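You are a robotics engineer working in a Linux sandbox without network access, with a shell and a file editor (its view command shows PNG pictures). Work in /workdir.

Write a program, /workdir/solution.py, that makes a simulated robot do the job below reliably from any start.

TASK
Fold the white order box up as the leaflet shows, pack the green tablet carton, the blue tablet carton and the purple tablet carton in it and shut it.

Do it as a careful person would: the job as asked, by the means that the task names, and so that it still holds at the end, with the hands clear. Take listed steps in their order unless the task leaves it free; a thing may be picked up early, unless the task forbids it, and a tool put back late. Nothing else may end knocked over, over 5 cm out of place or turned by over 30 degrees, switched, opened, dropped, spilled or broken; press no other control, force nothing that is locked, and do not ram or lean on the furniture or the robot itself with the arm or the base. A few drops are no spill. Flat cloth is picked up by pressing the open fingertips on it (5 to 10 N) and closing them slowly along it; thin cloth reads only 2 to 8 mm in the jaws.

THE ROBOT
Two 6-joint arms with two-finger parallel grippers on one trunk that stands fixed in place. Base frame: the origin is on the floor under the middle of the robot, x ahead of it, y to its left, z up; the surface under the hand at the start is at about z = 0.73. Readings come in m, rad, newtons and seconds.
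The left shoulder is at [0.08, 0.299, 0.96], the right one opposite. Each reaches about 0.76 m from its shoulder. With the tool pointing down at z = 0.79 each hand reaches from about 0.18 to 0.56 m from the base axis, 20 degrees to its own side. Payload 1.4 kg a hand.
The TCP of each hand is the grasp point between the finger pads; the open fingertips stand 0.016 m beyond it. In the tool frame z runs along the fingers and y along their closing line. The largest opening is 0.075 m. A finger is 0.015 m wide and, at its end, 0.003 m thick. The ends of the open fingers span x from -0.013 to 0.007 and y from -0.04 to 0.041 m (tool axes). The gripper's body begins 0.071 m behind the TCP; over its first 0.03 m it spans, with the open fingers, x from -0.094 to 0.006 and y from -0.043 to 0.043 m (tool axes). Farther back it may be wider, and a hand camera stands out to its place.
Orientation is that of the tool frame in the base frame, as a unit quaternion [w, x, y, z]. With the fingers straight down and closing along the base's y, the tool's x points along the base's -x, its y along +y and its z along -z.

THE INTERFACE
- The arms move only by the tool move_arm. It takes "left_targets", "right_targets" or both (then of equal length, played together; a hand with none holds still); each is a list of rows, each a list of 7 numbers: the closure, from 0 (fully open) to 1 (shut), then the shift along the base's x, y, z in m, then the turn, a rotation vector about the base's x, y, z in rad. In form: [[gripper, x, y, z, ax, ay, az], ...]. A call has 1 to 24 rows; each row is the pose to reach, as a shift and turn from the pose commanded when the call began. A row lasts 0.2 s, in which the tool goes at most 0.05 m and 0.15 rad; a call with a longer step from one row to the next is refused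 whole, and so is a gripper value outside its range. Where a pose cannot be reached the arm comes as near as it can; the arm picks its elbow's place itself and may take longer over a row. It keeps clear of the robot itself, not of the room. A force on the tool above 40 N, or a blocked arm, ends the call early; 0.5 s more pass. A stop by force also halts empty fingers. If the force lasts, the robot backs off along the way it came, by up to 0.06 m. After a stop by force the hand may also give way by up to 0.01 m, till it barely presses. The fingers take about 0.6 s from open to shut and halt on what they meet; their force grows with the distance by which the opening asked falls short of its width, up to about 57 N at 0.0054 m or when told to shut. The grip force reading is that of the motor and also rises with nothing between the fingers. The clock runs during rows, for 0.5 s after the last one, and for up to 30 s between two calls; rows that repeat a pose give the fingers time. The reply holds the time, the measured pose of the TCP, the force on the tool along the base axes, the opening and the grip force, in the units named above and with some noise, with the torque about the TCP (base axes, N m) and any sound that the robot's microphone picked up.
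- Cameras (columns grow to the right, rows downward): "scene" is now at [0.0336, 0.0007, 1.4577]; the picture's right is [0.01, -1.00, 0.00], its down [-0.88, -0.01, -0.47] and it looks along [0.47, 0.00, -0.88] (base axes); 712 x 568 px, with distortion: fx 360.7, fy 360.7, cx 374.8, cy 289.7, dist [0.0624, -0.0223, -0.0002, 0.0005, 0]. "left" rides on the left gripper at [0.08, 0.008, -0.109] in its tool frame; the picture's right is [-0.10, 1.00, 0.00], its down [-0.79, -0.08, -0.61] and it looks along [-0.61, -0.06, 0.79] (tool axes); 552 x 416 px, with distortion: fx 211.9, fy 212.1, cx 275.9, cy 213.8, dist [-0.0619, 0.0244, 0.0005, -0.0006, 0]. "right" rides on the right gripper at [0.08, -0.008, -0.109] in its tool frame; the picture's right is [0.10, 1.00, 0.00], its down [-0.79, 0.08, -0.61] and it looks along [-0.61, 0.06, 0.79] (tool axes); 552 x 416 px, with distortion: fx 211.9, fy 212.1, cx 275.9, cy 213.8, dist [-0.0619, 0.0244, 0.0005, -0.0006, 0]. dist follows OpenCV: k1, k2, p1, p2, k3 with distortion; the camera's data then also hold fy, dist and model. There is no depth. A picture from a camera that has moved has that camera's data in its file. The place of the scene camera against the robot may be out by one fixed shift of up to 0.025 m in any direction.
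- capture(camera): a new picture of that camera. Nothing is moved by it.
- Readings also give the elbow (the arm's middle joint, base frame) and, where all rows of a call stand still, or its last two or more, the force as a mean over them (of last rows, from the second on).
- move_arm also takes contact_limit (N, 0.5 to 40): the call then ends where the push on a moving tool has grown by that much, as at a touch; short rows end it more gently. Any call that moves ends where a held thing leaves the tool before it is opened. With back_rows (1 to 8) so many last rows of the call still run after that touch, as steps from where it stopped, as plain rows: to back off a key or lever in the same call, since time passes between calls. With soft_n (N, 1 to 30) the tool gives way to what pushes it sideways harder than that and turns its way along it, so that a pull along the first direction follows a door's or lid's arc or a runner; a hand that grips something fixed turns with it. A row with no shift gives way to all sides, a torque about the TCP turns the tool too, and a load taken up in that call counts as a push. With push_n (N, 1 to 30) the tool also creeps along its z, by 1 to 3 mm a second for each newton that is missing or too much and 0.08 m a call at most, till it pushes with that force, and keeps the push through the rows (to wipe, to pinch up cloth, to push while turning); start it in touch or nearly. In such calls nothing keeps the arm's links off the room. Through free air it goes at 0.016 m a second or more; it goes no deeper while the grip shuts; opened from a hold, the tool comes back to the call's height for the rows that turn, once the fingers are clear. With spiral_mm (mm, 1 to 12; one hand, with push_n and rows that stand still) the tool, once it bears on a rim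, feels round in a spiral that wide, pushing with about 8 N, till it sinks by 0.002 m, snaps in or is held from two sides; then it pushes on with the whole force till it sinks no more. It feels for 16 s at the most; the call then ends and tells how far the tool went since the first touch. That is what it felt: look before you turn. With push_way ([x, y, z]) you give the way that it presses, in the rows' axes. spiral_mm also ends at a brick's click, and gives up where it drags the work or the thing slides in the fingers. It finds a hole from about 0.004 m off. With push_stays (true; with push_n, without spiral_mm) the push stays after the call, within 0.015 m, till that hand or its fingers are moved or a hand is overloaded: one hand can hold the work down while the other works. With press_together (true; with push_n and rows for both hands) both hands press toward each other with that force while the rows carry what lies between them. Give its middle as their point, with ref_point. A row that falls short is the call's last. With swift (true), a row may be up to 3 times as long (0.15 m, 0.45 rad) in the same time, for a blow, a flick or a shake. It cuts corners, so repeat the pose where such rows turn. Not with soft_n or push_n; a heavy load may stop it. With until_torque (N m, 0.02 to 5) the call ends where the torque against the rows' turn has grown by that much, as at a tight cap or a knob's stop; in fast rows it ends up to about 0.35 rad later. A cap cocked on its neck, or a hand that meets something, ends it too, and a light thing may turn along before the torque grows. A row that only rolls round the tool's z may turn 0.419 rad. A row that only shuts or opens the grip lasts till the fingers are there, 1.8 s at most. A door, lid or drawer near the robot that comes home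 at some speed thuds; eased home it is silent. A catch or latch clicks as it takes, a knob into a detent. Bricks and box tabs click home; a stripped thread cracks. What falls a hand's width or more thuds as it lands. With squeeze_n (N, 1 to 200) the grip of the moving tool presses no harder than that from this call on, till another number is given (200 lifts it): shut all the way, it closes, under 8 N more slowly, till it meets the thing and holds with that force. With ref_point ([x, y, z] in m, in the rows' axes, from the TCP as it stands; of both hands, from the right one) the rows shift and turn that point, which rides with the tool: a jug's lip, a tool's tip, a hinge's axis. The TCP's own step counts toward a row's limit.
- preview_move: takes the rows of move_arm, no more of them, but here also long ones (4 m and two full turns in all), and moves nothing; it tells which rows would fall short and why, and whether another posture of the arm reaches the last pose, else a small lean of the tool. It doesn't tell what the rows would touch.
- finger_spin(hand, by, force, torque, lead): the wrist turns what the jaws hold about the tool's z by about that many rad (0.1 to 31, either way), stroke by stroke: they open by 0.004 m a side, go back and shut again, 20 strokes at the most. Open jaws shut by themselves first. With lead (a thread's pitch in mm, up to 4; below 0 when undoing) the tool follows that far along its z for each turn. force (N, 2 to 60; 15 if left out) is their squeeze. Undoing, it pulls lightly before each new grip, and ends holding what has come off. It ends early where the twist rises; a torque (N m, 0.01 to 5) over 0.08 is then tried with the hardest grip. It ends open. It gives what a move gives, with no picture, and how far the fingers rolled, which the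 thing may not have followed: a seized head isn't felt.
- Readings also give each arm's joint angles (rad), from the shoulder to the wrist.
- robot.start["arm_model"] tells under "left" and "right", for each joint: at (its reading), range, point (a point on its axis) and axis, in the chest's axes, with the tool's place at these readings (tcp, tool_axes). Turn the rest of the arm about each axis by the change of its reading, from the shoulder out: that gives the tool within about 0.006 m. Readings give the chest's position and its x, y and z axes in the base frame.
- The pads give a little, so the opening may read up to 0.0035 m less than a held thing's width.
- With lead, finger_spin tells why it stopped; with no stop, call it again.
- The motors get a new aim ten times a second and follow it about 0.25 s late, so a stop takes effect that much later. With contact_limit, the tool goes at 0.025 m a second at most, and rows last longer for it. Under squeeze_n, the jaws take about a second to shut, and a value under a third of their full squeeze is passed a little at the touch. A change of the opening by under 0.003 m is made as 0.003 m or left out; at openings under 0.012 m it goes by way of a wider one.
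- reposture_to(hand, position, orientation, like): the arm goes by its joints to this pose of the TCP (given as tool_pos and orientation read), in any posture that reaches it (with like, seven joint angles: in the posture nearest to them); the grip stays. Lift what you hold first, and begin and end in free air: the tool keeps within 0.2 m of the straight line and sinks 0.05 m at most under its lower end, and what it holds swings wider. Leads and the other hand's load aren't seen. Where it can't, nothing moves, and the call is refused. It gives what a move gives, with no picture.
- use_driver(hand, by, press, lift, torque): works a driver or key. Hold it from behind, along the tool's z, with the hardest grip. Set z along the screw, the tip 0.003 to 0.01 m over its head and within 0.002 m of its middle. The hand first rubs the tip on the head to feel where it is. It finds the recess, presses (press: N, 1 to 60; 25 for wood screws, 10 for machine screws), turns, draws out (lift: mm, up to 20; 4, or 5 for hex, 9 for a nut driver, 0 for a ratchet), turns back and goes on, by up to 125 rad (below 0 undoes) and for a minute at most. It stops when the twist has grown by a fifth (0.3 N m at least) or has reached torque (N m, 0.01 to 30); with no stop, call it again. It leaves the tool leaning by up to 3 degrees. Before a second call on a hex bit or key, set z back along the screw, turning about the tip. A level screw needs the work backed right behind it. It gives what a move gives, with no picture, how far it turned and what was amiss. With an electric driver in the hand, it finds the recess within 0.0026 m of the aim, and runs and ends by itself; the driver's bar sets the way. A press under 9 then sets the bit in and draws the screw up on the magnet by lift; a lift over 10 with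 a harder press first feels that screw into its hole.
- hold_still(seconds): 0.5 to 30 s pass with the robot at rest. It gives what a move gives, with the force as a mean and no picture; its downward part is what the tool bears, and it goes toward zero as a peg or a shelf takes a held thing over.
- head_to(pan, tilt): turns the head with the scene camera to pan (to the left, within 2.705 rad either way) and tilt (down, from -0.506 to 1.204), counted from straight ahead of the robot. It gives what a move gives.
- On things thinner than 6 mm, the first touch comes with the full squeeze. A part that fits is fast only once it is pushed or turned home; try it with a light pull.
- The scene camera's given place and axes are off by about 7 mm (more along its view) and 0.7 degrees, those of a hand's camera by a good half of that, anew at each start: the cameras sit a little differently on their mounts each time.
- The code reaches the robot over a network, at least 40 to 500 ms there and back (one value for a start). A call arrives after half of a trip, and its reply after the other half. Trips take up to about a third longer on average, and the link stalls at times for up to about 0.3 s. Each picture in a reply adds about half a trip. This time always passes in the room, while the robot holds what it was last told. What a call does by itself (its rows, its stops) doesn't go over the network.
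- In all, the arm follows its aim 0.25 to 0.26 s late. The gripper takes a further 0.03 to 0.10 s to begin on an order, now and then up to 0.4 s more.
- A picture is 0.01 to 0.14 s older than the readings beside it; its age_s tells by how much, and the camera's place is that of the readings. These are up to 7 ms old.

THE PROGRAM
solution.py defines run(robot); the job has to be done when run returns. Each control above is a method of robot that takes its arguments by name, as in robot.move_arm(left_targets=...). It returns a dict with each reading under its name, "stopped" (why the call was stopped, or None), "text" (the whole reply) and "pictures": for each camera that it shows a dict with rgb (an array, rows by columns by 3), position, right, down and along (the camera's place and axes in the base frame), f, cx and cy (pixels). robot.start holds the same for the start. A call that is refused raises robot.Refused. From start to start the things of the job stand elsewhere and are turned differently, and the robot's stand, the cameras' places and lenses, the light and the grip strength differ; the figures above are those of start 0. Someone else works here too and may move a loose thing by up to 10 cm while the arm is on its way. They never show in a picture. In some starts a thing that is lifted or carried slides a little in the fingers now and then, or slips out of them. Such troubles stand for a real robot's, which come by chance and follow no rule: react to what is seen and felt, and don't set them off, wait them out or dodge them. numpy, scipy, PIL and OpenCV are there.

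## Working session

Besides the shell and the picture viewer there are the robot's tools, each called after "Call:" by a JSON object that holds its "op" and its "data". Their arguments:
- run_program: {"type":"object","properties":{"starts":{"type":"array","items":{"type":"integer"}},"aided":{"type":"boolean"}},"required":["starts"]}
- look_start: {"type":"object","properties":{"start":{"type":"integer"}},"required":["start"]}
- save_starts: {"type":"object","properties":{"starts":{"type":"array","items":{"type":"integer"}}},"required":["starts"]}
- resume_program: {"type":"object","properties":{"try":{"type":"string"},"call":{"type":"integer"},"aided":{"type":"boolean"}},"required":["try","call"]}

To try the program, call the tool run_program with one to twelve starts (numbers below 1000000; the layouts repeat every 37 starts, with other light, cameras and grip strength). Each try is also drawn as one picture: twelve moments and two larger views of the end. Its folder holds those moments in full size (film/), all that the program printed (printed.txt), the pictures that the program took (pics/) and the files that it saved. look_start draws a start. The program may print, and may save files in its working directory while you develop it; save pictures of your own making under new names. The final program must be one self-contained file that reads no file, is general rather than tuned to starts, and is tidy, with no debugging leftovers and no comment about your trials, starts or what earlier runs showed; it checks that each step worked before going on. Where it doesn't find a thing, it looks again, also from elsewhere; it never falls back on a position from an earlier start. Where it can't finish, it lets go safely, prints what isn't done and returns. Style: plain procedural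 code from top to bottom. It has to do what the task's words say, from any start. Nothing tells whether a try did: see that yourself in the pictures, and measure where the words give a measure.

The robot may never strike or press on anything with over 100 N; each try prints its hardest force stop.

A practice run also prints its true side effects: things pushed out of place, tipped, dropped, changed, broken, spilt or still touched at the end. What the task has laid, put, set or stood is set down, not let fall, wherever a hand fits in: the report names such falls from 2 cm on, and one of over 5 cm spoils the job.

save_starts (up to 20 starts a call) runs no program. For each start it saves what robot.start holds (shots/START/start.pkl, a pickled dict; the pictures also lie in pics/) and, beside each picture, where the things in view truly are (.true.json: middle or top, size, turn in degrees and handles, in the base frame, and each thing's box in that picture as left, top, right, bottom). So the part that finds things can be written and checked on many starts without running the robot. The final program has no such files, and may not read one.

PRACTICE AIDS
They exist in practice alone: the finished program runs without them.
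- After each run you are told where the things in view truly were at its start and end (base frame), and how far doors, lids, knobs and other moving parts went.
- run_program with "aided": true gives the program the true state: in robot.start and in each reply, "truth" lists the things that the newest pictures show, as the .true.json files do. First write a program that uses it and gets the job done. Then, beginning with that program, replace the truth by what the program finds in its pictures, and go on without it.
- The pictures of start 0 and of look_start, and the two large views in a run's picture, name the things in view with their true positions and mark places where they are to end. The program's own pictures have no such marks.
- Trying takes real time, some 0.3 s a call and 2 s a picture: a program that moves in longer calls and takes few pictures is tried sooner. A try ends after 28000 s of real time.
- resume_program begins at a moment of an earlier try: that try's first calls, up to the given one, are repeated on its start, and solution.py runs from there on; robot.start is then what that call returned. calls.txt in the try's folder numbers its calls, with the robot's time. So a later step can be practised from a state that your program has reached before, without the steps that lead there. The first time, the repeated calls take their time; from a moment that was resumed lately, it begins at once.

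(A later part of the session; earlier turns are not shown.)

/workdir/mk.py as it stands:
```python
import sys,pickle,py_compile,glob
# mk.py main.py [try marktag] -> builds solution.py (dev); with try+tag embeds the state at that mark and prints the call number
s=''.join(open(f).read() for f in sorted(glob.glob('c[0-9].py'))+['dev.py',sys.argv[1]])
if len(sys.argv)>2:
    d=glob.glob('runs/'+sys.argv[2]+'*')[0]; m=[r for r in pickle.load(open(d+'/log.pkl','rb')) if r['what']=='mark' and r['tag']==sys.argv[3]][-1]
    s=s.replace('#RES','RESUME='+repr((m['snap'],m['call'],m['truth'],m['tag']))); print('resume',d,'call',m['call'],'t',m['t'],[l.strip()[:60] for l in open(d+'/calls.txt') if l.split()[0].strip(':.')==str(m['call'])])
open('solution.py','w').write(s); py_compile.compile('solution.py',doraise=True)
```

```bash
cd /workdir && ls && wc -l c1.py c2.py c3.py dev.py m2.py mk.py mock.py
```

```text
__pycache__
an.py
c1.py
c2.py
c3.py
dev.py
geo.py
lg.sh
lib2.py
m1.py
m2.py
m3.py
mk.py
mock.py
old
ops3.py
pics
runs
shots
solution.py
start0
t1.py
t2.py
t3.py
t4.py
t5.py
top.py
vis.py
vt.py
  253 c1.py
  389 c2.py
  326 c3.py
   45 dev.py
   30 m2.py
    7 mk.py
   36 mock.py
 1086 total
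```

```bash
cd /workdir && cat c1.py
```

```text
"""Fold the white order box, pack the three tablet cartons in it and shut it."""
from types import SimpleNamespace

import cv2
import numpy as np
from scipy.spatial.transform import Rotation

S = SimpleNamespace()          # everything that the program knows at the moment
HANDS = ('left', 'right')
TABLE = 0.73
UP = np.array([0, 0, 1.0])


class Stuck(Exception):
    """The job can't go on; the text says what isn't done."""


class Halted(Exception):
    """A move ended before its last waypoint."""


def sind(a):
    return np.sin(np.radians(a))


def cosd(a):
    return np.cos(np.radians(a))


def dot(a, b):
    return (a * b).sum(-1)


def turn(vector):
    return Rotation.from_rotvec(vector).as_matrix()


def turn_vector(R):
    return Rotation.from_matrix(R).as_rotvec()


def about(axis, degrees):
    return turn(np.multiply.outer(np.radians(degrees), axis))


def wrap(degrees):
    return (degrees + 180) % 360 - 180


def other(hand):
    return HANDS[1 - HANDS.index(hand)]


# ---------------------------------------------------------------- the arms

SHOULDER = {'left': np.array([0.06, 0.3, 0.96]), 'right': np.array([0.06, -0.3, 0.96])}
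UPPER_ARM, FOREARM, ELBOW_BEND, HAND_LINK = 0.264, np.hypot(0.06, 0.245), np.arctan2(0.06, 0.245), 0.074
WRIST = np.array([0.044, 0, 0.1662])       # from the wrist to the TCP, tool axes
TIP = np.array([0, 0, 0.016])
DOWN = np.diag([-1.0, 1, -1])
JOINT_LOW = np.array([-2.5, -1.536, 0.3, -1.536, -1.536, -2.06])
JOINT_HIGH = np.array([2.5, 2.06, 3.05, 1.536, 1.536, 2.06])
JOINT_STIFFNESS = np.array([80, 80, 80, 10, 10, 10.0])
OPEN = 75.0                                # jaw openings are in mm


def joints_for(hand, p, R):
    """The six joint angles that put the TCP at p, R (any number of poses at once)."""
    z = R[..., 2]
    wrist = p - R @ WRIST - SHOULDER[hand]
    swing = np.arctan2(wrist[..., 1], wrist[..., 0])
    out = np.stack([np.cos(swing), np.sin(swing), 0 * swing], -1)
    pitch = np.arctan2(dot(z, out), z[..., 2]) % (2 * np.pi)
    axis = np.cos(pitch)[..., None] * out - np.sin(pitch)[..., None] * UP
    far = dot(wrist, out) - 0.02 - HAND_LINK * np.sin(pitch)
    high = wrist[..., 2] - HAND_LINK * np.cos(pitch)
    bend = np.arccos(np.clip((far ** 2 + high ** 2 - UPPER_ARM ** 2 - FOREARM ** 2) / (2 * UPPER_ARM * FOREARM), -1, 1))
    lift = np.arctan2(far, high) - np.arctan2(FOREARM * np.sin(bend), UPPER_ARM + FOREARM * np.cos(bend))
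    elbow = bend + ELBOW_BEND
    sideways = -np.arcsin(np.clip(dot(z, np.cross(UP, out)), -1, 1))
    roll = np.arctan2(dot(R[..., 0], np.cross(z, axis)), dot(R[..., 0], axis))
    return np.stack([swing, lift, elbow, pitch - lift - elbow, sideways, roll], -1)


def pose_for(hand, q):
    """The TCP's position, axes and Jacobian at the joint angles q."""
    out = np.array([np.cos(q[0]), np.sin(q[0]), 0])
    side = np.cross(UP, out)
    pitch = q[1] + q[2] + q[3]
    upper, fore, link, axis = (np.sin(a) * out + np.cos(a) * UP
                               for a in (q[1], q[1] + q[2] - ELBOW_BEND, pitch, pitch + np.pi / 2))
    z = np.cos(q[4]) * link - np.sin(q[4]) * side
    x = np.cos(q[5]) * axis + np.sin(q[5]) * np.cross(z, axis)
    R = np.stack([x, np.cross(z, x), z], 1)
    points = np.cumsum([SHOULDER[hand], 0.02 * out, UPPER_ARM * upper, FOREARM * fore, HAND_LINK * link, 0 * out], 0)
    p = points[5] + R @ WRIST
    axes = np.array([UP, side, side, side, axis, z])
    return p, R, np.vstack([np.cross(axes, p - points).T, axes.T])


def joint_margin(q):
    return np.minimum((q - JOINT_LOW) * [1, 1, 0.25, 1, 1, 1], JOINT_HIGH - q).min(-1)


def spheres(hand, p, R, opening):
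    """Centres and radii of spheres that cover the fingers (the first six), the hand and the forearm."""
    y = opening / 2000
    own = [(x, s * (y + dy), z, r) for x, dy, z, r in
           ((-0.001, 0.002, 0.009, 0.008), (-0.012, 0.005, -0.015, 0.016), (-0.028, 0.004, -0.05, 0.028)) for s in (1, -1)]
    own += [(x, s * 0.02, -0.09, 0.032) for x in (-0.068, -0.02) for s in (1, -1)]
    own = np.array(own + [(-0.044, 0, -0.125, 0.036), (-0.044, 0, -0.166, 0.04), (0.085, 0, -0.118, 0.032), (0.035, 0, -0.115, 0.022)])
    centres = p[..., None, :] + np.einsum('...ij,kj->...ki', R, own[:, :3])
    q = joints_for(hand, p, R)
    out = np.stack([np.cos(q[..., 0]), np.sin(q[..., 0]), 0 * q[..., 0]], -1)
    pitch = q[..., 1:4].sum(-1)
    link, axis, fore = (np.sin(a)[..., None] * out + np.cos(a)[..., None] * UP
                        for a in (pitch, pitch + np.pi / 2, q[..., 1] + q[..., 2] - ELBOW_BEND))
    wrist = centres[..., 11, :]
    arm = [wrist - 0.04 * axis] + [wrist - HAND_LINK * link - back * fore for back in (0, 0.06, 0.12, 0.18)]
    return np.concatenate([centres, np.stack(arm, -2)], -2), np.r_[own[:, 3], 0.038, 0.042, 0.04, 0.04, 0.04]


def gap(first, second):
    (a, ra), (b, rb) = first, second
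    return (np.linalg.norm(a[..., :, None, :] - b[..., None, :, :], axis=-1) - ra[:, None] - rb).min((-1, -2))


def read_pose(hand):
    R = Rotation.from_quat(np.roll(S.reply[hand + '_orientation'], -1)).as_matrix()
    return np.array(S.reply[hand + '_tool_pos']), R


def read_joints(hand):
    return joints_for(hand, *read_pose(hand))


def joint_error(hand):
    """How far the joints truly are from their readings, as far as the pictures have told."""
    return S.mean[ARM[hand]].reshape(2, 6).sum(0)


def pose(hand):
    return pose_for(hand, read_joints(hand) + joint_error(hand))[:2]


def opening(hand):
    return S.reply[hand + '_grip_width'] * 1000


def waypoint(point, R, jaws, force=(0, 0, 0), at=TIP):
    """The tool's point `at` is to be at `point` and to push with `force` there."""
    lever = R @ at
    return SimpleNamespace(p=point - lever, R=R, jaws=jaws, load=np.r_[force, np.cross(lever, force)])


def changed(w, **new):
    return SimpleNamespace(**{**vars(w), **new})


def forget_aim(hand):
    S.sent[hand] = read_pose(hand)
    S.last_q[hand] = read_joints(hand)
    p, R = pose(hand)
    S.aim[hand] = changed(S.aim[hand], p=p, R=R, load=np.zeros(6))


def steps_between(a, b, count):
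    swing = turn_vector(b.R @ a.R.T)
    return [changed(b, p=a.p + (b.p - a.p) * k, R=turn(swing * k) @ a.R, load=a.load + (b.load - a.load) * k)
            for k in np.arange(1, count + 1) / count]


def step_count(a, b, step, swing, push=np.inf):
    load = np.linalg.norm((b.load - a.load) * [1, 1, 0.6, 10, 10, 10])
    return 1 + int(max(np.linalg.norm(b.p - a.p) / step, np.linalg.norm(turn_vector(b.R @ a.R.T)) / swing, load / push))


def command_for(hand, w):
    """The pose to ask for so that the soft joints bring the tool to w and push as w says."""
    q = joints_for(hand, w.p, w.R) - joint_error(hand)
    S.heading[hand] = np.clip(S.heading[hand] + (q - S.last_q[hand]) / 0.001, -1, 1)
    S.last_q[hand] = q
    sag, friction = S.lag[hand].T
    q = q + sag + friction * S.heading[hand] + pose_for(hand, q)[2].T @ w.load / JOINT_STIFFNESS
    p, R = pose_for(hand, np.clip(q, JOINT_LOW + 0.005, JOINT_HIGH - 0.005))[:2]
    return changed(w, p=p, R=R, aim=w)


def learn_lag(hand, before):
    """After a free move: update each joint's sag and friction from how far it stayed behind."""
    q, asked = read_joints(hand), joints_for(hand, *S.sent[hand])
    for j, heading in enumerate(S.heading[hand]):
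        P = S.lag_cov[hand][j] = S.lag_cov[hand][j] + np.diag([0.0015, 0.001]) ** 2
        if abs(heading) > 0.99 and ((q[j] - before[j]) * heading > 0.002 or (S.last_q[hand][j] - q[j]) * heading > 0):
            H = np.array([1, heading])
            gain = P @ H / (H @ P @ H + 0.002 ** 2)
            S.lag[hand][j] = np.clip(S.lag[hand][j] + gain * (asked[j] - q[j] - H @ S.lag[hand][j]), [-0.025, 0], [0.025, 0.035])
            S.lag_cov[hand][j] = P - np.outer(gain, H @ P)


def move(paths, step=0.025, swing=0.1, free=False, **options):
    """Lead the hands through their waypoints together."""
    before = {hand: read_joints(hand) for hand in paths}
    aim = {hand: S.aim[hand] for hand in paths}
    sent = {hand: changed(aim[hand], p=S.sent[hand][0], R=S.sent[hand][1]) for hand in paths}
    rows = {hand: [] for hand in paths}
    for targets in zip(*paths.values()):
        count = max(step_count(aim[hand], w, step, swing, 4) for hand, w in zip(paths, targets))
        for steps in zip(*(steps_between(aim[hand], w, count) for hand, w in zip(paths, targets))):
            asked = {hand: command_for(hand, w) for hand, w in zip(paths, steps)}
            parts = max(step_count(sent[hand], asked[hand], 0.048, 0.145) for hand in paths)
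            for hand in paths:
                rows[hand] += steps_between(sent[hand], asked[hand], parts)
            sent = asked
        aim = dict(zip(paths, targets))
    for first in range(0, max(map(len, rows.values())), 24):
        call = {hand + '_targets': [np.r_[np.clip(1 - w.jaws / OPEN, 0, 1), w.p - S.sent[hand][0],
                                          turn_vector(w.R @ S.sent[hand][1].T)].tolist()
                                    for w in rows[hand][first:first + 24]] for hand in paths}
        S.reply = S.robot.move_arm(**call, **options)
        for hand in paths:
            last = rows[hand][first:first + 24][-1]
            S.sent[hand], S.aim[hand] = (last.p, last.R), last.aim
        short = [hand for hand in HANDS if S.reply['stopped'] or hand + ' hand out of reach' in S.reply['text']]
        for hand in short:
            forget_aim(hand)
        if S.reply['stopped'] or short and not free:
            raise Halted(S.reply['stopped'] or 'out of reach')
    for hand in paths:
        if free and hand not in short and read_joints(hand)[2] > 0.8:
            learn_lag(hand, before[hand])


def go(hand, *path, **options):
    move({hand: path}, **options)


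def wait(seconds=0.5):
    S.reply = S.robot.hold_still(seconds=seconds)


def settle(hand, tolerance=0.0015):
    """Take out what the joints' friction left of the last free move."""
    for _ in range(2):
        if np.linalg.norm(pose(hand)[0] - S.aim[hand].p) > tolerance:
            S.last_q[hand] = read_joints(hand)
            go(hand, S.aim[hand], free=True)


def raised(w, height, **new):
    return changed(w, p=w.p + height * UP, load=np.zeros(6), **new)
```

```bash
cd /workdir && cat c2.py
```

```text
# ---------------------------------------------------------------- the box's shape

def mirrored(outline):
    return [(-x, y) for x, y in outline[::-1]]


def symmetric(half):
    return half + mirrored(half)


CARD = 0.003
SIDE = [(86.5, -53.3), (127.2, -53.3), (127.2, 53.3), (86.5, 53.3)]
FRONT_EAR = [(88.7, -53.3), (88.7, -105.5), (115, -105.5), (125, -86), (125, -53.3)]
BACK_EAR = [(125.2, 53.3), (125.2, 79), (115, 99.3), (88.9, 99.3), (88.9, 53.3)]
WING = [(82, 101), (88, 102.7), (94, 106.3), (101, 113.7), (108.5, 125), (115, 139), (115, 179.3), (82, 192.3)]
SLOT = [(29.4, -52), (29.4, -48), (65, -48), (65, -52)]
SLOTS = [SLOT, mirrored(SLOT)]
# Each panel on the flat blank (mm; x to the box's right, y toward the lid):
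# what it hangs on, a point of its crease, the way from the crease into it, and its outline.
PANELS = {
    'floor': (None, (0, 0), (0, 1), symmetric([(86.5, -56.5), (86.5, 56.5)])),
    'right side': ('floor', (86.5, 0), (1, 0), SIDE),
    'left side': ('floor', (-86.5, 0), (-1, 0), mirrored(SIDE)),
    'right front ear': ('right side', (107, -53.3), (0, -1), FRONT_EAR),
    'left front ear': ('left side', (-107, -53.3), (0, -1), mirrored(FRONT_EAR)),
    'right back ear': ('right side', (107, 53.3), (0, 1), BACK_EAR),
    'left back ear': ('left side', (-107, 53.3), (0, 1), mirrored(BACK_EAR)),
    'front wall': ('floor', (0, -56.5), (0, -1), symmetric([(86.5, -97.6), (86.5, -56.5)])),
    'wall top': ('front wall', (0, -97.6), (0, -1), symmetric([(83.3, -104.4), (83.3, -97.6)])),
    'inner wall': ('wall top', (0, -104.4), (0, -1), symmetric(
        [(29.5, -142.2), (31, -145.3), (63.5, -145.3), (65, -142.2), (80.5, -142.2), (83.2, -104.4)])),
    'back wall': ('floor', (0, 56.5), (0, 1), symmetric([(86.5, 56.5), (86.5, 96.5), (82, 97.6)])),
    'lid': ('back wall', (0, 97.6), (0, 1), symmetric([(82, 97.6), (82, 199), (76.5, 200.6)])),
    'right lid wing': ('lid', (82, 159), (1, 0), WING),
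    'left lid wing': ('lid', (-82, 159), (-1, 0), mirrored(WING)),
    'lid flap': ('lid', (0, 200.6), (0, 1), symmetric([(76.5, 200.6), (65.5, 233.3)])),
}
NAMES = list(PANELS)

# One Kalman filter holds the box (x, y, turn and the 14 fold angles), the error of the scene camera
# and, for each arm, the lasting and the momentary errors of its joints.
BOX, SCENE = slice(0, 17), slice(17, 23)
ARM = {'left': slice(23, 35), 'right': slice(35, 47)}
FOLD = {name: 2 + i for i, name in enumerate(NAMES) if i}


def angle(name):
    return S.mean[FOLD[name]]


def expect(index, value, spread):
    """Replace what the filter holds at index by a new guess."""
    index = np.arange(len(S.mean))[index].reshape(-1)
    S.mean[index] = value
    S.cov[index, :] = S.cov[:, index] = 0
    S.cov[index, index] = np.square(spread)


def loosen(shift, degrees):
    """The box may have slid by about so much."""
    S.cov[:3, :3] += np.diag([shift, shift, degrees]) ** 2


def panel_frames(box):
    """For each panel, the turn and the shift that take the flat blank to where it is."""
    R, t = [about(UP, box[2])], [np.array([box[0], box[1], TABLE + CARD / 2])]
    for fold, (parent, crease, (x, y), _) in zip(box[3:], list(PANELS.values())[1:]):
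        j, crease = NAMES.index(parent), np.array([*crease, 0]) / 1000
        K = np.array([[0, 0, -x], [0, 0, -y], [x, y, 0]])
        F = np.eye(3) + sind(fold) * K + (1 - cosd(fold)) * K @ K
        R.append(R[j] @ F)
        t.append(t[j] + R[j] @ (crease - F @ crease))
    return np.array(R), np.array(t)


def panel_corners(box):
    return [np.c_[np.array(panel[3]) / 1000, np.zeros(len(panel[3]))] @ R.T + t
            for panel, R, t in zip(PANELS.values(), *panel_frames(box))]


def cut_edge_points():
    """Points along all cut edges of the blank: panel number, x, y and the outward direction."""
    points = []
    for k, panel in enumerate(PANELS.values()):
        others = [np.float32(PANELS[name][3]) for name in NAMES if name != NAMES[k]]
        for outline in [panel[3]] + (SLOTS if k == 0 else []):
            for a, b in zip(np.array(outline, float), np.roll(outline, -1, 0)):
                length = np.linalg.norm(b - a)
                out = (b - a)[::-1] * [1, -1] / length
                count = int(length / 4 + 0.5)
                for p in a + np.outer((np.arange(count) + 0.5) / count, b - a):
                    if all(cv2.pointPolygonTest(o, tuple(p + 0.7 * out), False) <= 0 for o in others):
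                        points.append((k, *p / 1000, *out))
    return np.array(points)


EDGE = cut_edge_points()
OWNER = EDGE[:, 0].astype(int)


def inside(outline, p):
    a = np.array(outline) / 1000
    b = np.roll(a, -1, 0)
    x, y = p[:, :1], p[:, 1:2]
    crossing = a[:, 0] + (y - a[:, 1]) * (b[:, 0] - a[:, 0]) / (b[:, 1] - a[:, 1] + 1e-12)
    return (((a[:, 1] > y) != (b[:, 1] > y)) & (x < crossing)).sum(1) % 2 == 1


def ray_hits(eye, points, R, t):
    """For each panel, where the rays from the eye to the points meet it: 1 at the point, inf if missed."""
    hits = np.full((len(R), len(points)), np.inf)
    for k, panel in enumerate(PANELS.values()):
        start, way = (eye - t[k]) @ R[k], (points - eye) @ R[k]
        share = (np.sign(start[2]) * CARD / 2 - start[2]) / (way[:, 2] + 1e-12)
        p = start + share[:, None] * way
        met = (share > 0) & inside(panel[3], p)
        if k == 0:
            met &= ~inside(SLOTS[0], p) & ~inside(SLOTS[1], p)
        hits[k, met] = share[met]
    return hits


# ---------------------------------------------------------------- pictures

def project(view, points):
    d = (points - view.at) @ view.R
    x, y = np.moveaxis(d[..., :2] / np.maximum(d[..., 2:], 1e-3), -1, 0)
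    k1, k2, p1, p2, k3 = view.dist
    r = np.minimum(x * x + y * y, 3)
    s = 1 + r * (k1 + r * (k2 + r * k3))
    uv = np.stack([x * s + 2 * p1 * x * y + p2 * (r + 2 * x * x), y * s + p1 * (r + 2 * y * y) + 2 * p2 * x * y], -1)
    return uv * view.focal + view.middle


def sample(image, uv):
    flat = np.clip(uv.reshape(-1, uv.shape[-2], 2), -9999, 9999).astype(np.float32)
    return cv2.remap(image, flat[..., 0], flat[..., 1], cv2.INTER_LINEAR).reshape(uv.shape[:-1] + image.shape[2:])


def nudged(view, nudge):
    R = turn(nudge[3:])
    return changed(view, at=view.pivot + nudge[:3] + R @ (view.at - view.pivot), R=R @ view.R, pivot=view.pivot + nudge[:3])


def develop(picture):
    """A picture as brightness, warmth of colour and a mask of what the dark robot doesn't hide."""
    u, _, v = np.linalg.svd(np.array([picture['right'], picture['down'], picture['along']], float).T)
    rgb = cv2.GaussianBlur(picture['rgb'].astype(np.float32), (0, 0), 0.7) + 6
    light = np.log(rgb.mean(2))
    dark = cv2.morphologyEx(np.uint8(light < np.percentile(light, 90) - 0.95), cv2.MORPH_OPEN, np.ones((5, 5)))
    at = np.array(picture['position'], float)
    return SimpleNamespace(at=at, pivot=at, R=u @ v, dist=picture['dist'], focal=np.array([picture['f'], picture['fy']]),
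                           middle=np.array([picture['cx'], picture['cy']]), rgb=rgb, light=light,
                           warm=np.log(rgb[..., 0] / rgb[..., 2]), seen=1 - np.float32(cv2.dilate(dark, np.ones((7, 7)))))


# The outline of a fingertip as its hand's camera sees it: a point (mm; y from the pad outward)
# and a direction out of the finger, in tool axes.
FINGERTIP = np.array([(x, 0.3, z, 0, -1, 0) for x, z in ((4, 16), (1, 16), (-2, 16), (-4.5, 16), (-7.5, 14), (-10, 11.5))]
                     + [(7, y, z, 0, 1, 0.3) for y, z in ((2.8, 13), (3.4, 10), (4.1, 6), (4.8, 2), (5.6, -3), (6.6, -8))]
                     + [(6.6, 1.7, 15.4, 0.8, 0, 0.6)] * 3) / 1000
MOUNT_SHIFTS = np.stack(np.meshgrid(*[np.arange(-9, 9.1, 0.6) / 1000] * 3), -1).reshape(-1, 3)


def mount_shift(hand, view, p, R):
    """Where the camera truly sits on the hand (read at p, R), from where its pictures show the open fingertips."""
    if opening(hand) > OPEN - 0.5 and S.mount_looks[hand] < 8:
        tips = np.vstack([(FINGERTIP + [0, OPEN / 2000, 0, 0, 0, 0]) * [1, s, 1, 1, s, 1] for s in (1, -1)])
        outside, within = (sample(view.light, project(view, (tips[:, :3] + s * tips[:, 3:] - MOUNT_SHIFTS[:, None]) @ R.T + p))
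                           for s in (0.9, -0.9))
        S.mount_score[hand] += np.clip(outside - within, -1, 1).sum(1)
        S.mount_looks[hand] += 1
    score = S.mount_score[hand] / max(S.mount_looks[hand], 1) - dot(MOUNT_SHIFTS, MOUNT_SHIFTS) / 0.015 ** 2
    weight = np.exp((score - score.max()) * 2)
    return weight @ MOUNT_SHIFTS / weight.sum()


def picture(camera):
    """A new picture, placed as well as is known, and how the filter's state moves that camera."""
    wait()
    view = develop(S.robot.capture(camera=camera)['pictures'][camera])
    link = np.zeros((23, len(S.mean)))
    link[:17, BOX] = np.eye(17)
    if camera == 'scene':
        link[17:, SCENE] = np.eye(6)
        return changed(nudged(view, S.mean[SCENE]), link=link, camera=camera)
    p, R = read_pose(camera)
    mount_at, mount_R = S.mount.setdefault(camera, ((view.at - p) @ R, R.T @ view.R))
    R = view.R @ mount_R.T
    p = view.at - R @ mount_at
    mount_at = mount_at + mount_shift(camera, view, p, R)
    expect(slice(ARM[camera].start + 6, ARM[camera].stop), 0, np.radians([0.15, 0.15, 0.2, 0.35, 0.35, 0.3]))
    p, R, J = pose_for(camera, joints_for(camera, p, R) + joint_error(camera))
    link[17:, ARM[camera]] = np.hstack([J, J])
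    return changed(view, at=p + R @ mount_at, pivot=p, R=R @ mount_R, link=link, camera=camera)


def visible(view, points):
    d = (points - view.at) @ view.R
    return (np.hypot(d[..., 0], d[..., 1]) < 1.7 * d[..., 2]) & (sample(view.seen, project(view, points)) > 0.99)


def ground_grid(centre, reach, step):
    x, y = np.meshgrid(*[c + np.arange(-round(reach / step), round(reach / step) + 1) * step for c in centre[:2]], indexing='ij')
    return np.stack([x, y, np.full_like(x, TABLE)], -1)


def add_whiteness(view, box):
    """Rate each pixel from 0 (as warm as the table, or dark) to 1 (as neutral as the card)."""
    ground = ground_grid(box, 0.26, 0.008).reshape(-1, 3)
    ground = ground[visible(view, ground) & (np.hypot(*(ground[:, :2] - box[:2]).T) < 0.26)]
    if len(ground) < 50:
        view.white = 0 * view.light
        return
    warm, light = (sample(image, project(view, ground)) for image in (view.warm, view.light))
    bright = light > np.percentile(light, 90) - 0.5
    table = np.percentile(warm[bright], 93)
    for _ in range(3):
        table = np.median(warm[bright & (warm > table - 0.09)])
    card = bright & (warm < table - 0.13) & (warm > table - 0.42)
    card = np.median(warm[card]) if card.sum() > 20 else table - 0.25
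    lit = np.clip((view.light - np.percentile(light, 80) + 1.1) / 0.5, 0, 1)
    view.white = np.float32(np.clip((table - view.warm) / (table - card), 0, 1) * lit)
    view.levels = table, card


def edge_places(box, face):
    R, t = panel_frames(box)
    return np.einsum('nij,nj->ni', R[OWNER], np.c_[EDGE[:, 1:3], face * CARD / 2]) + t[OWNER]


def contour(view, box):
    """The cut edges as the view would show them: pixel, direction across and how much each counts."""
    R, t = panel_frames(box)
    face = np.sign(dot(view.at - t, R[:, :, 2]))[OWNER]
    points = edge_places(box, face)
    normal = R[OWNER, :, 2]
    out = np.einsum('nij,nj->ni', R[OWNER, :, :2], EDGE[:, 3:])
    uv = project(view, points)
    along = project(view, points + 0.001 * np.cross(normal, out)) - uv
    size = np.linalg.norm(along, axis=1)
    across = along[:, ::-1] * [1, -1] / (size[:, None] + 1e-9)
    spread = dot(project(view, points + 0.001 * out) - uv, across)
    across *= np.sign(spread)[:, None]
    beside = points + out * (0.0015 / np.maximum(abs(spread), 0.3))[:, None]
    hits = ray_hits(view.at, np.vstack([points, beside]), R, t)
    hits[np.tile(OWNER, 2), np.arange(2 * len(points))] = np.inf
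    before, behind = hits.min(0).reshape(2, -1)
    cut_shows = dot(project(view, points - (face * CARD)[:, None] * normal) - uv, across) > 0.8
    weight = ((before > 0.985) & visible(view, points)) * np.minimum(size * 4, 3) / 3
    return SimpleNamespace(uv=uv, across=across, face=face, weight=weight, plain=np.isinf(behind) | cut_shows)


def edge_strength(view, edges, reach, span):
    """How much the picture looks like each edge at each offset across it."""
    offsets = np.arange(-reach - span, reach + span + 0.01, 0.5)
    lines = edges.uv[:, None] + offsets[:, None] * edges.across[:, None]
    m = int(2 * span)
    kernel = np.r_[np.ones(m), 0, -np.ones(m)][None] / m
    white, light = (cv2.filter2D(sample(image, lines), -1, kernel)[:, m:-m] for image in (view.white, view.light))
    clear = cv2.erode(np.float32(sample(view.seen, lines) > 0.99), np.ones((1, 2 * m + 1)))[:, m:-m]
    shade = np.where(edges.plain, 0.5, 1)[:, None] * np.minimum(abs(light) * 4, 0.6)
    return offsets[m:-m], np.maximum(white, shade) * clear


def agreement(view, box, reach=1):
    """For each edge point, its weight and how well the picture bears it out."""
    edges = contour(view, box)
    return edges.weight, np.minimum(edge_strength(view, edges, reach, 1.5)[1].max(1), 0.5) * 2


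def fit(view, guess, prior, reaches):
    """Pull the box and the camera (17 + 6 numbers) from the guess onto the edges in the picture."""
    start = np.r_[S.mean[BOX], np.zeros(6)]
    state = np.r_[guess, np.zeros(23 - len(guess))]
    probes = np.r_[1e-4, 1e-4, np.full(15, 0.05), np.full(3, 1e-4), np.full(3, 5e-4)]
    for reach in reaches:
        edges = contour(nudged(view, state[17:]), state[BOX])
        offsets, strength = edge_strength(view, edges, reach, max(1.5, reach // 5))
        J = np.stack([dot(project(nudged(view, s[17:]), edge_places(s[BOX], edges.face)) - edges.uv, edges.across)
                      for s in state + np.diag(probes)], 1) / probes
        change = np.zeros(23)
        for width in np.maximum(reach * np.array([0.7, 0.5, 0.35, 0.25]), 0.8):
            vote = np.maximum(strength - 0.12, 0) ** 2 * np.exp(-0.5 * ((offsets - (J @ change)[:, None]) / width) ** 2)
            total = vote.sum(1)
            weighted = J.T * edges.weight * total / (total + 0.15) / (width ** 2 + 1) / 3
            information = weighted @ J
            pull = np.linalg.solve(np.eye(23) + information @ prior,
                                   weighted @ (vote @ offsets / (total + 1e-9) + J @ (state - start)))
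            change = start + prior @ pull - state
        state = state + change
    weight, match = agreement(nudged(view, state[17:]), state[BOX])
    return SimpleNamespace(state=state, pull=pull, information=information, quality=weight @ match / (weight.sum() + 10),
                           score=weight @ (match - 0.4))


def search(view, reach, turns):
    """The pose near the expected one at which the box's outline best covers the white in the picture."""
    step, box = 0.004, S.mean[BOX]
    ground = ground_grid(box, reach + 0.28, step)
    white = np.float32((2 * sample(view.white, project(view, ground)) - 1) * visible(view, ground))
    best = (-np.inf, box)
    for degrees in turns:
        turned = box + degrees * np.eye(17)[2]
        shape = np.zeros((141, 141), np.uint8)
        for corners in panel_corners(turned):
            shadow = view.at + (corners - view.at) * (view.at[2] - TABLE) / np.maximum(view.at[2] - corners[:, 2:], 0.02)
            cv2.fillPoly(shape, [np.int32(((shadow[:, 1::-1] - box[1::-1]) / step + 70) * 16)], 1, shift=4)
        rim = np.ones((7, 7))
        pattern = 2.0 * shape - cv2.dilate(shape, rim) - 0.7 * cv2.erode(shape, rim)
        scores = cv2.matchTemplate(white, np.float32(pattern), cv2.TM_CCORR)
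        shift = np.array(np.unravel_index(scores.argmax(), scores.shape)) - (len(scores) - 1) / 2
        if scores.max() > best[0]:
            best = (scores.max(), turned + np.r_[shift * step, np.zeros(15)])
    return best[1]


def scan(view, box, direction, values):
    """The box with the fold (a direction in its state) set to the value that the picture bears out best."""
    base = box - direction * (box @ (direction > 0))
    scores = []
    for value in values:
        weight, match = agreement(view, base + direction * value, 2)
        scores.append(weight @ (match - 0.4))
    return base + direction * values[np.argmax(scores)]


def believe(view, result):
    """Take a fit into the filter; gives the view with its camera put right."""
    spread = S.cov @ view.link.T
    S.mean = S.mean + spread @ result.pull
    S.cov = S.cov - spread @ np.linalg.solve(np.eye(23) + result.information @ view.link @ spread, result.information) @ spread.T
    S.cov = (S.cov + S.cov.T) / 2
    if view.camera != 'scene':
        p, R = pose(view.camera)
        S.aim[view.camera] = changed(S.aim[view.camera], p=p, R=R)
    return nudged(view, result.state[17:])


def fold_direction(name):
    direction = np.zeros(17)
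    if name == 'hem':
        direction[[FOLD['wall top'], FOLD['inner wall']]] = 0.6, 0.4
    else:
        direction[FOLD[name]] = 1
    return direction


def look(camera, unsure=None, reach=0.03, turns=range(-12, 13, 3)):
    """Update the box from a new picture; `unsure` names folds with the range in which each may lie.

    Gives the view, or None if the box isn't seen near where it was expected.
    """
    view = picture(camera)
    add_whiteness(view, S.mean[BOX])
    loosen(0.0005, 0.2)
    S.cov[3:17, 3:17] += np.diag(S.mean[3:17] > 3) * 0.7 ** 2
    prior = view.link @ S.cov @ view.link.T
    results = [fit(view, guess, prior, (12, 8, 4, 3, 2)) for guess in (S.mean[BOX], search(view, reach, turns))]
    result = max(results, key=lambda r: r.score)
    for name, (low, high) in (unsure or {}).items():
        direction = fold_direction(name)
        box = scan(nudged(view, result.state[17:]), result.state[BOX], direction, np.arange(low, high + 1, 3))
        for index in np.flatnonzero(direction):
            expect(index, box[index], 10)
        result = fit(view, np.r_[box, result.state[17:]], view.link @ S.cov @ view.link.T, (6, 4, 3, 2))
    S.quality = result.quality
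    return believe(view, result) if result.quality > 0.5 else None


def wake(robot):
    S.robot, S.reply = robot, robot.start
    S.mean, S.cov = np.zeros(47), np.zeros((47, 47))
    expect(SCENE, 0, [0.012] * 3 + [0.009] * 3)
    S.sent, S.aim, S.last_q, S.heading, S.lag, S.lag_cov, S.mount, S.mount_score, S.mount_looks = ({} for _ in range(9))
    for hand in HANDS:
        # The joints may be off by degrees, but in such a way that the TCP is off by millimetres only.
        J = pose_for(hand, joints_for(hand, SHOULDER[hand] * [6, 0.4, 0.85], DOWN))[2][:3]
        information = np.diag(np.radians([1, 2.5, 2.5, 2.5, 1.8, 3.5]) ** -2) + J.T @ J / 0.005 ** 2
        lasting = slice(ARM[hand].start, ARM[hand].start + 6)
        S.cov[lasting, lasting] = np.linalg.inv(information)
        S.aim[hand] = waypoint(UP, DOWN, min(opening(hand), OPEN))
        forget_aim(hand)
        S.heading[hand] = np.zeros(6)
        S.lag[hand] = np.array([[0, friction] for friction in (0.004, 0.02, 0.014, 0.018, 0.012, 0.012)])
        S.lag_cov[hand] = np.array([np.diag([0.004, 0.005]) ** 2] * 6)
        S.mount_score[hand], S.mount_looks[hand] = np.zeros(len(MOUNT_SHIFTS)), 0
```

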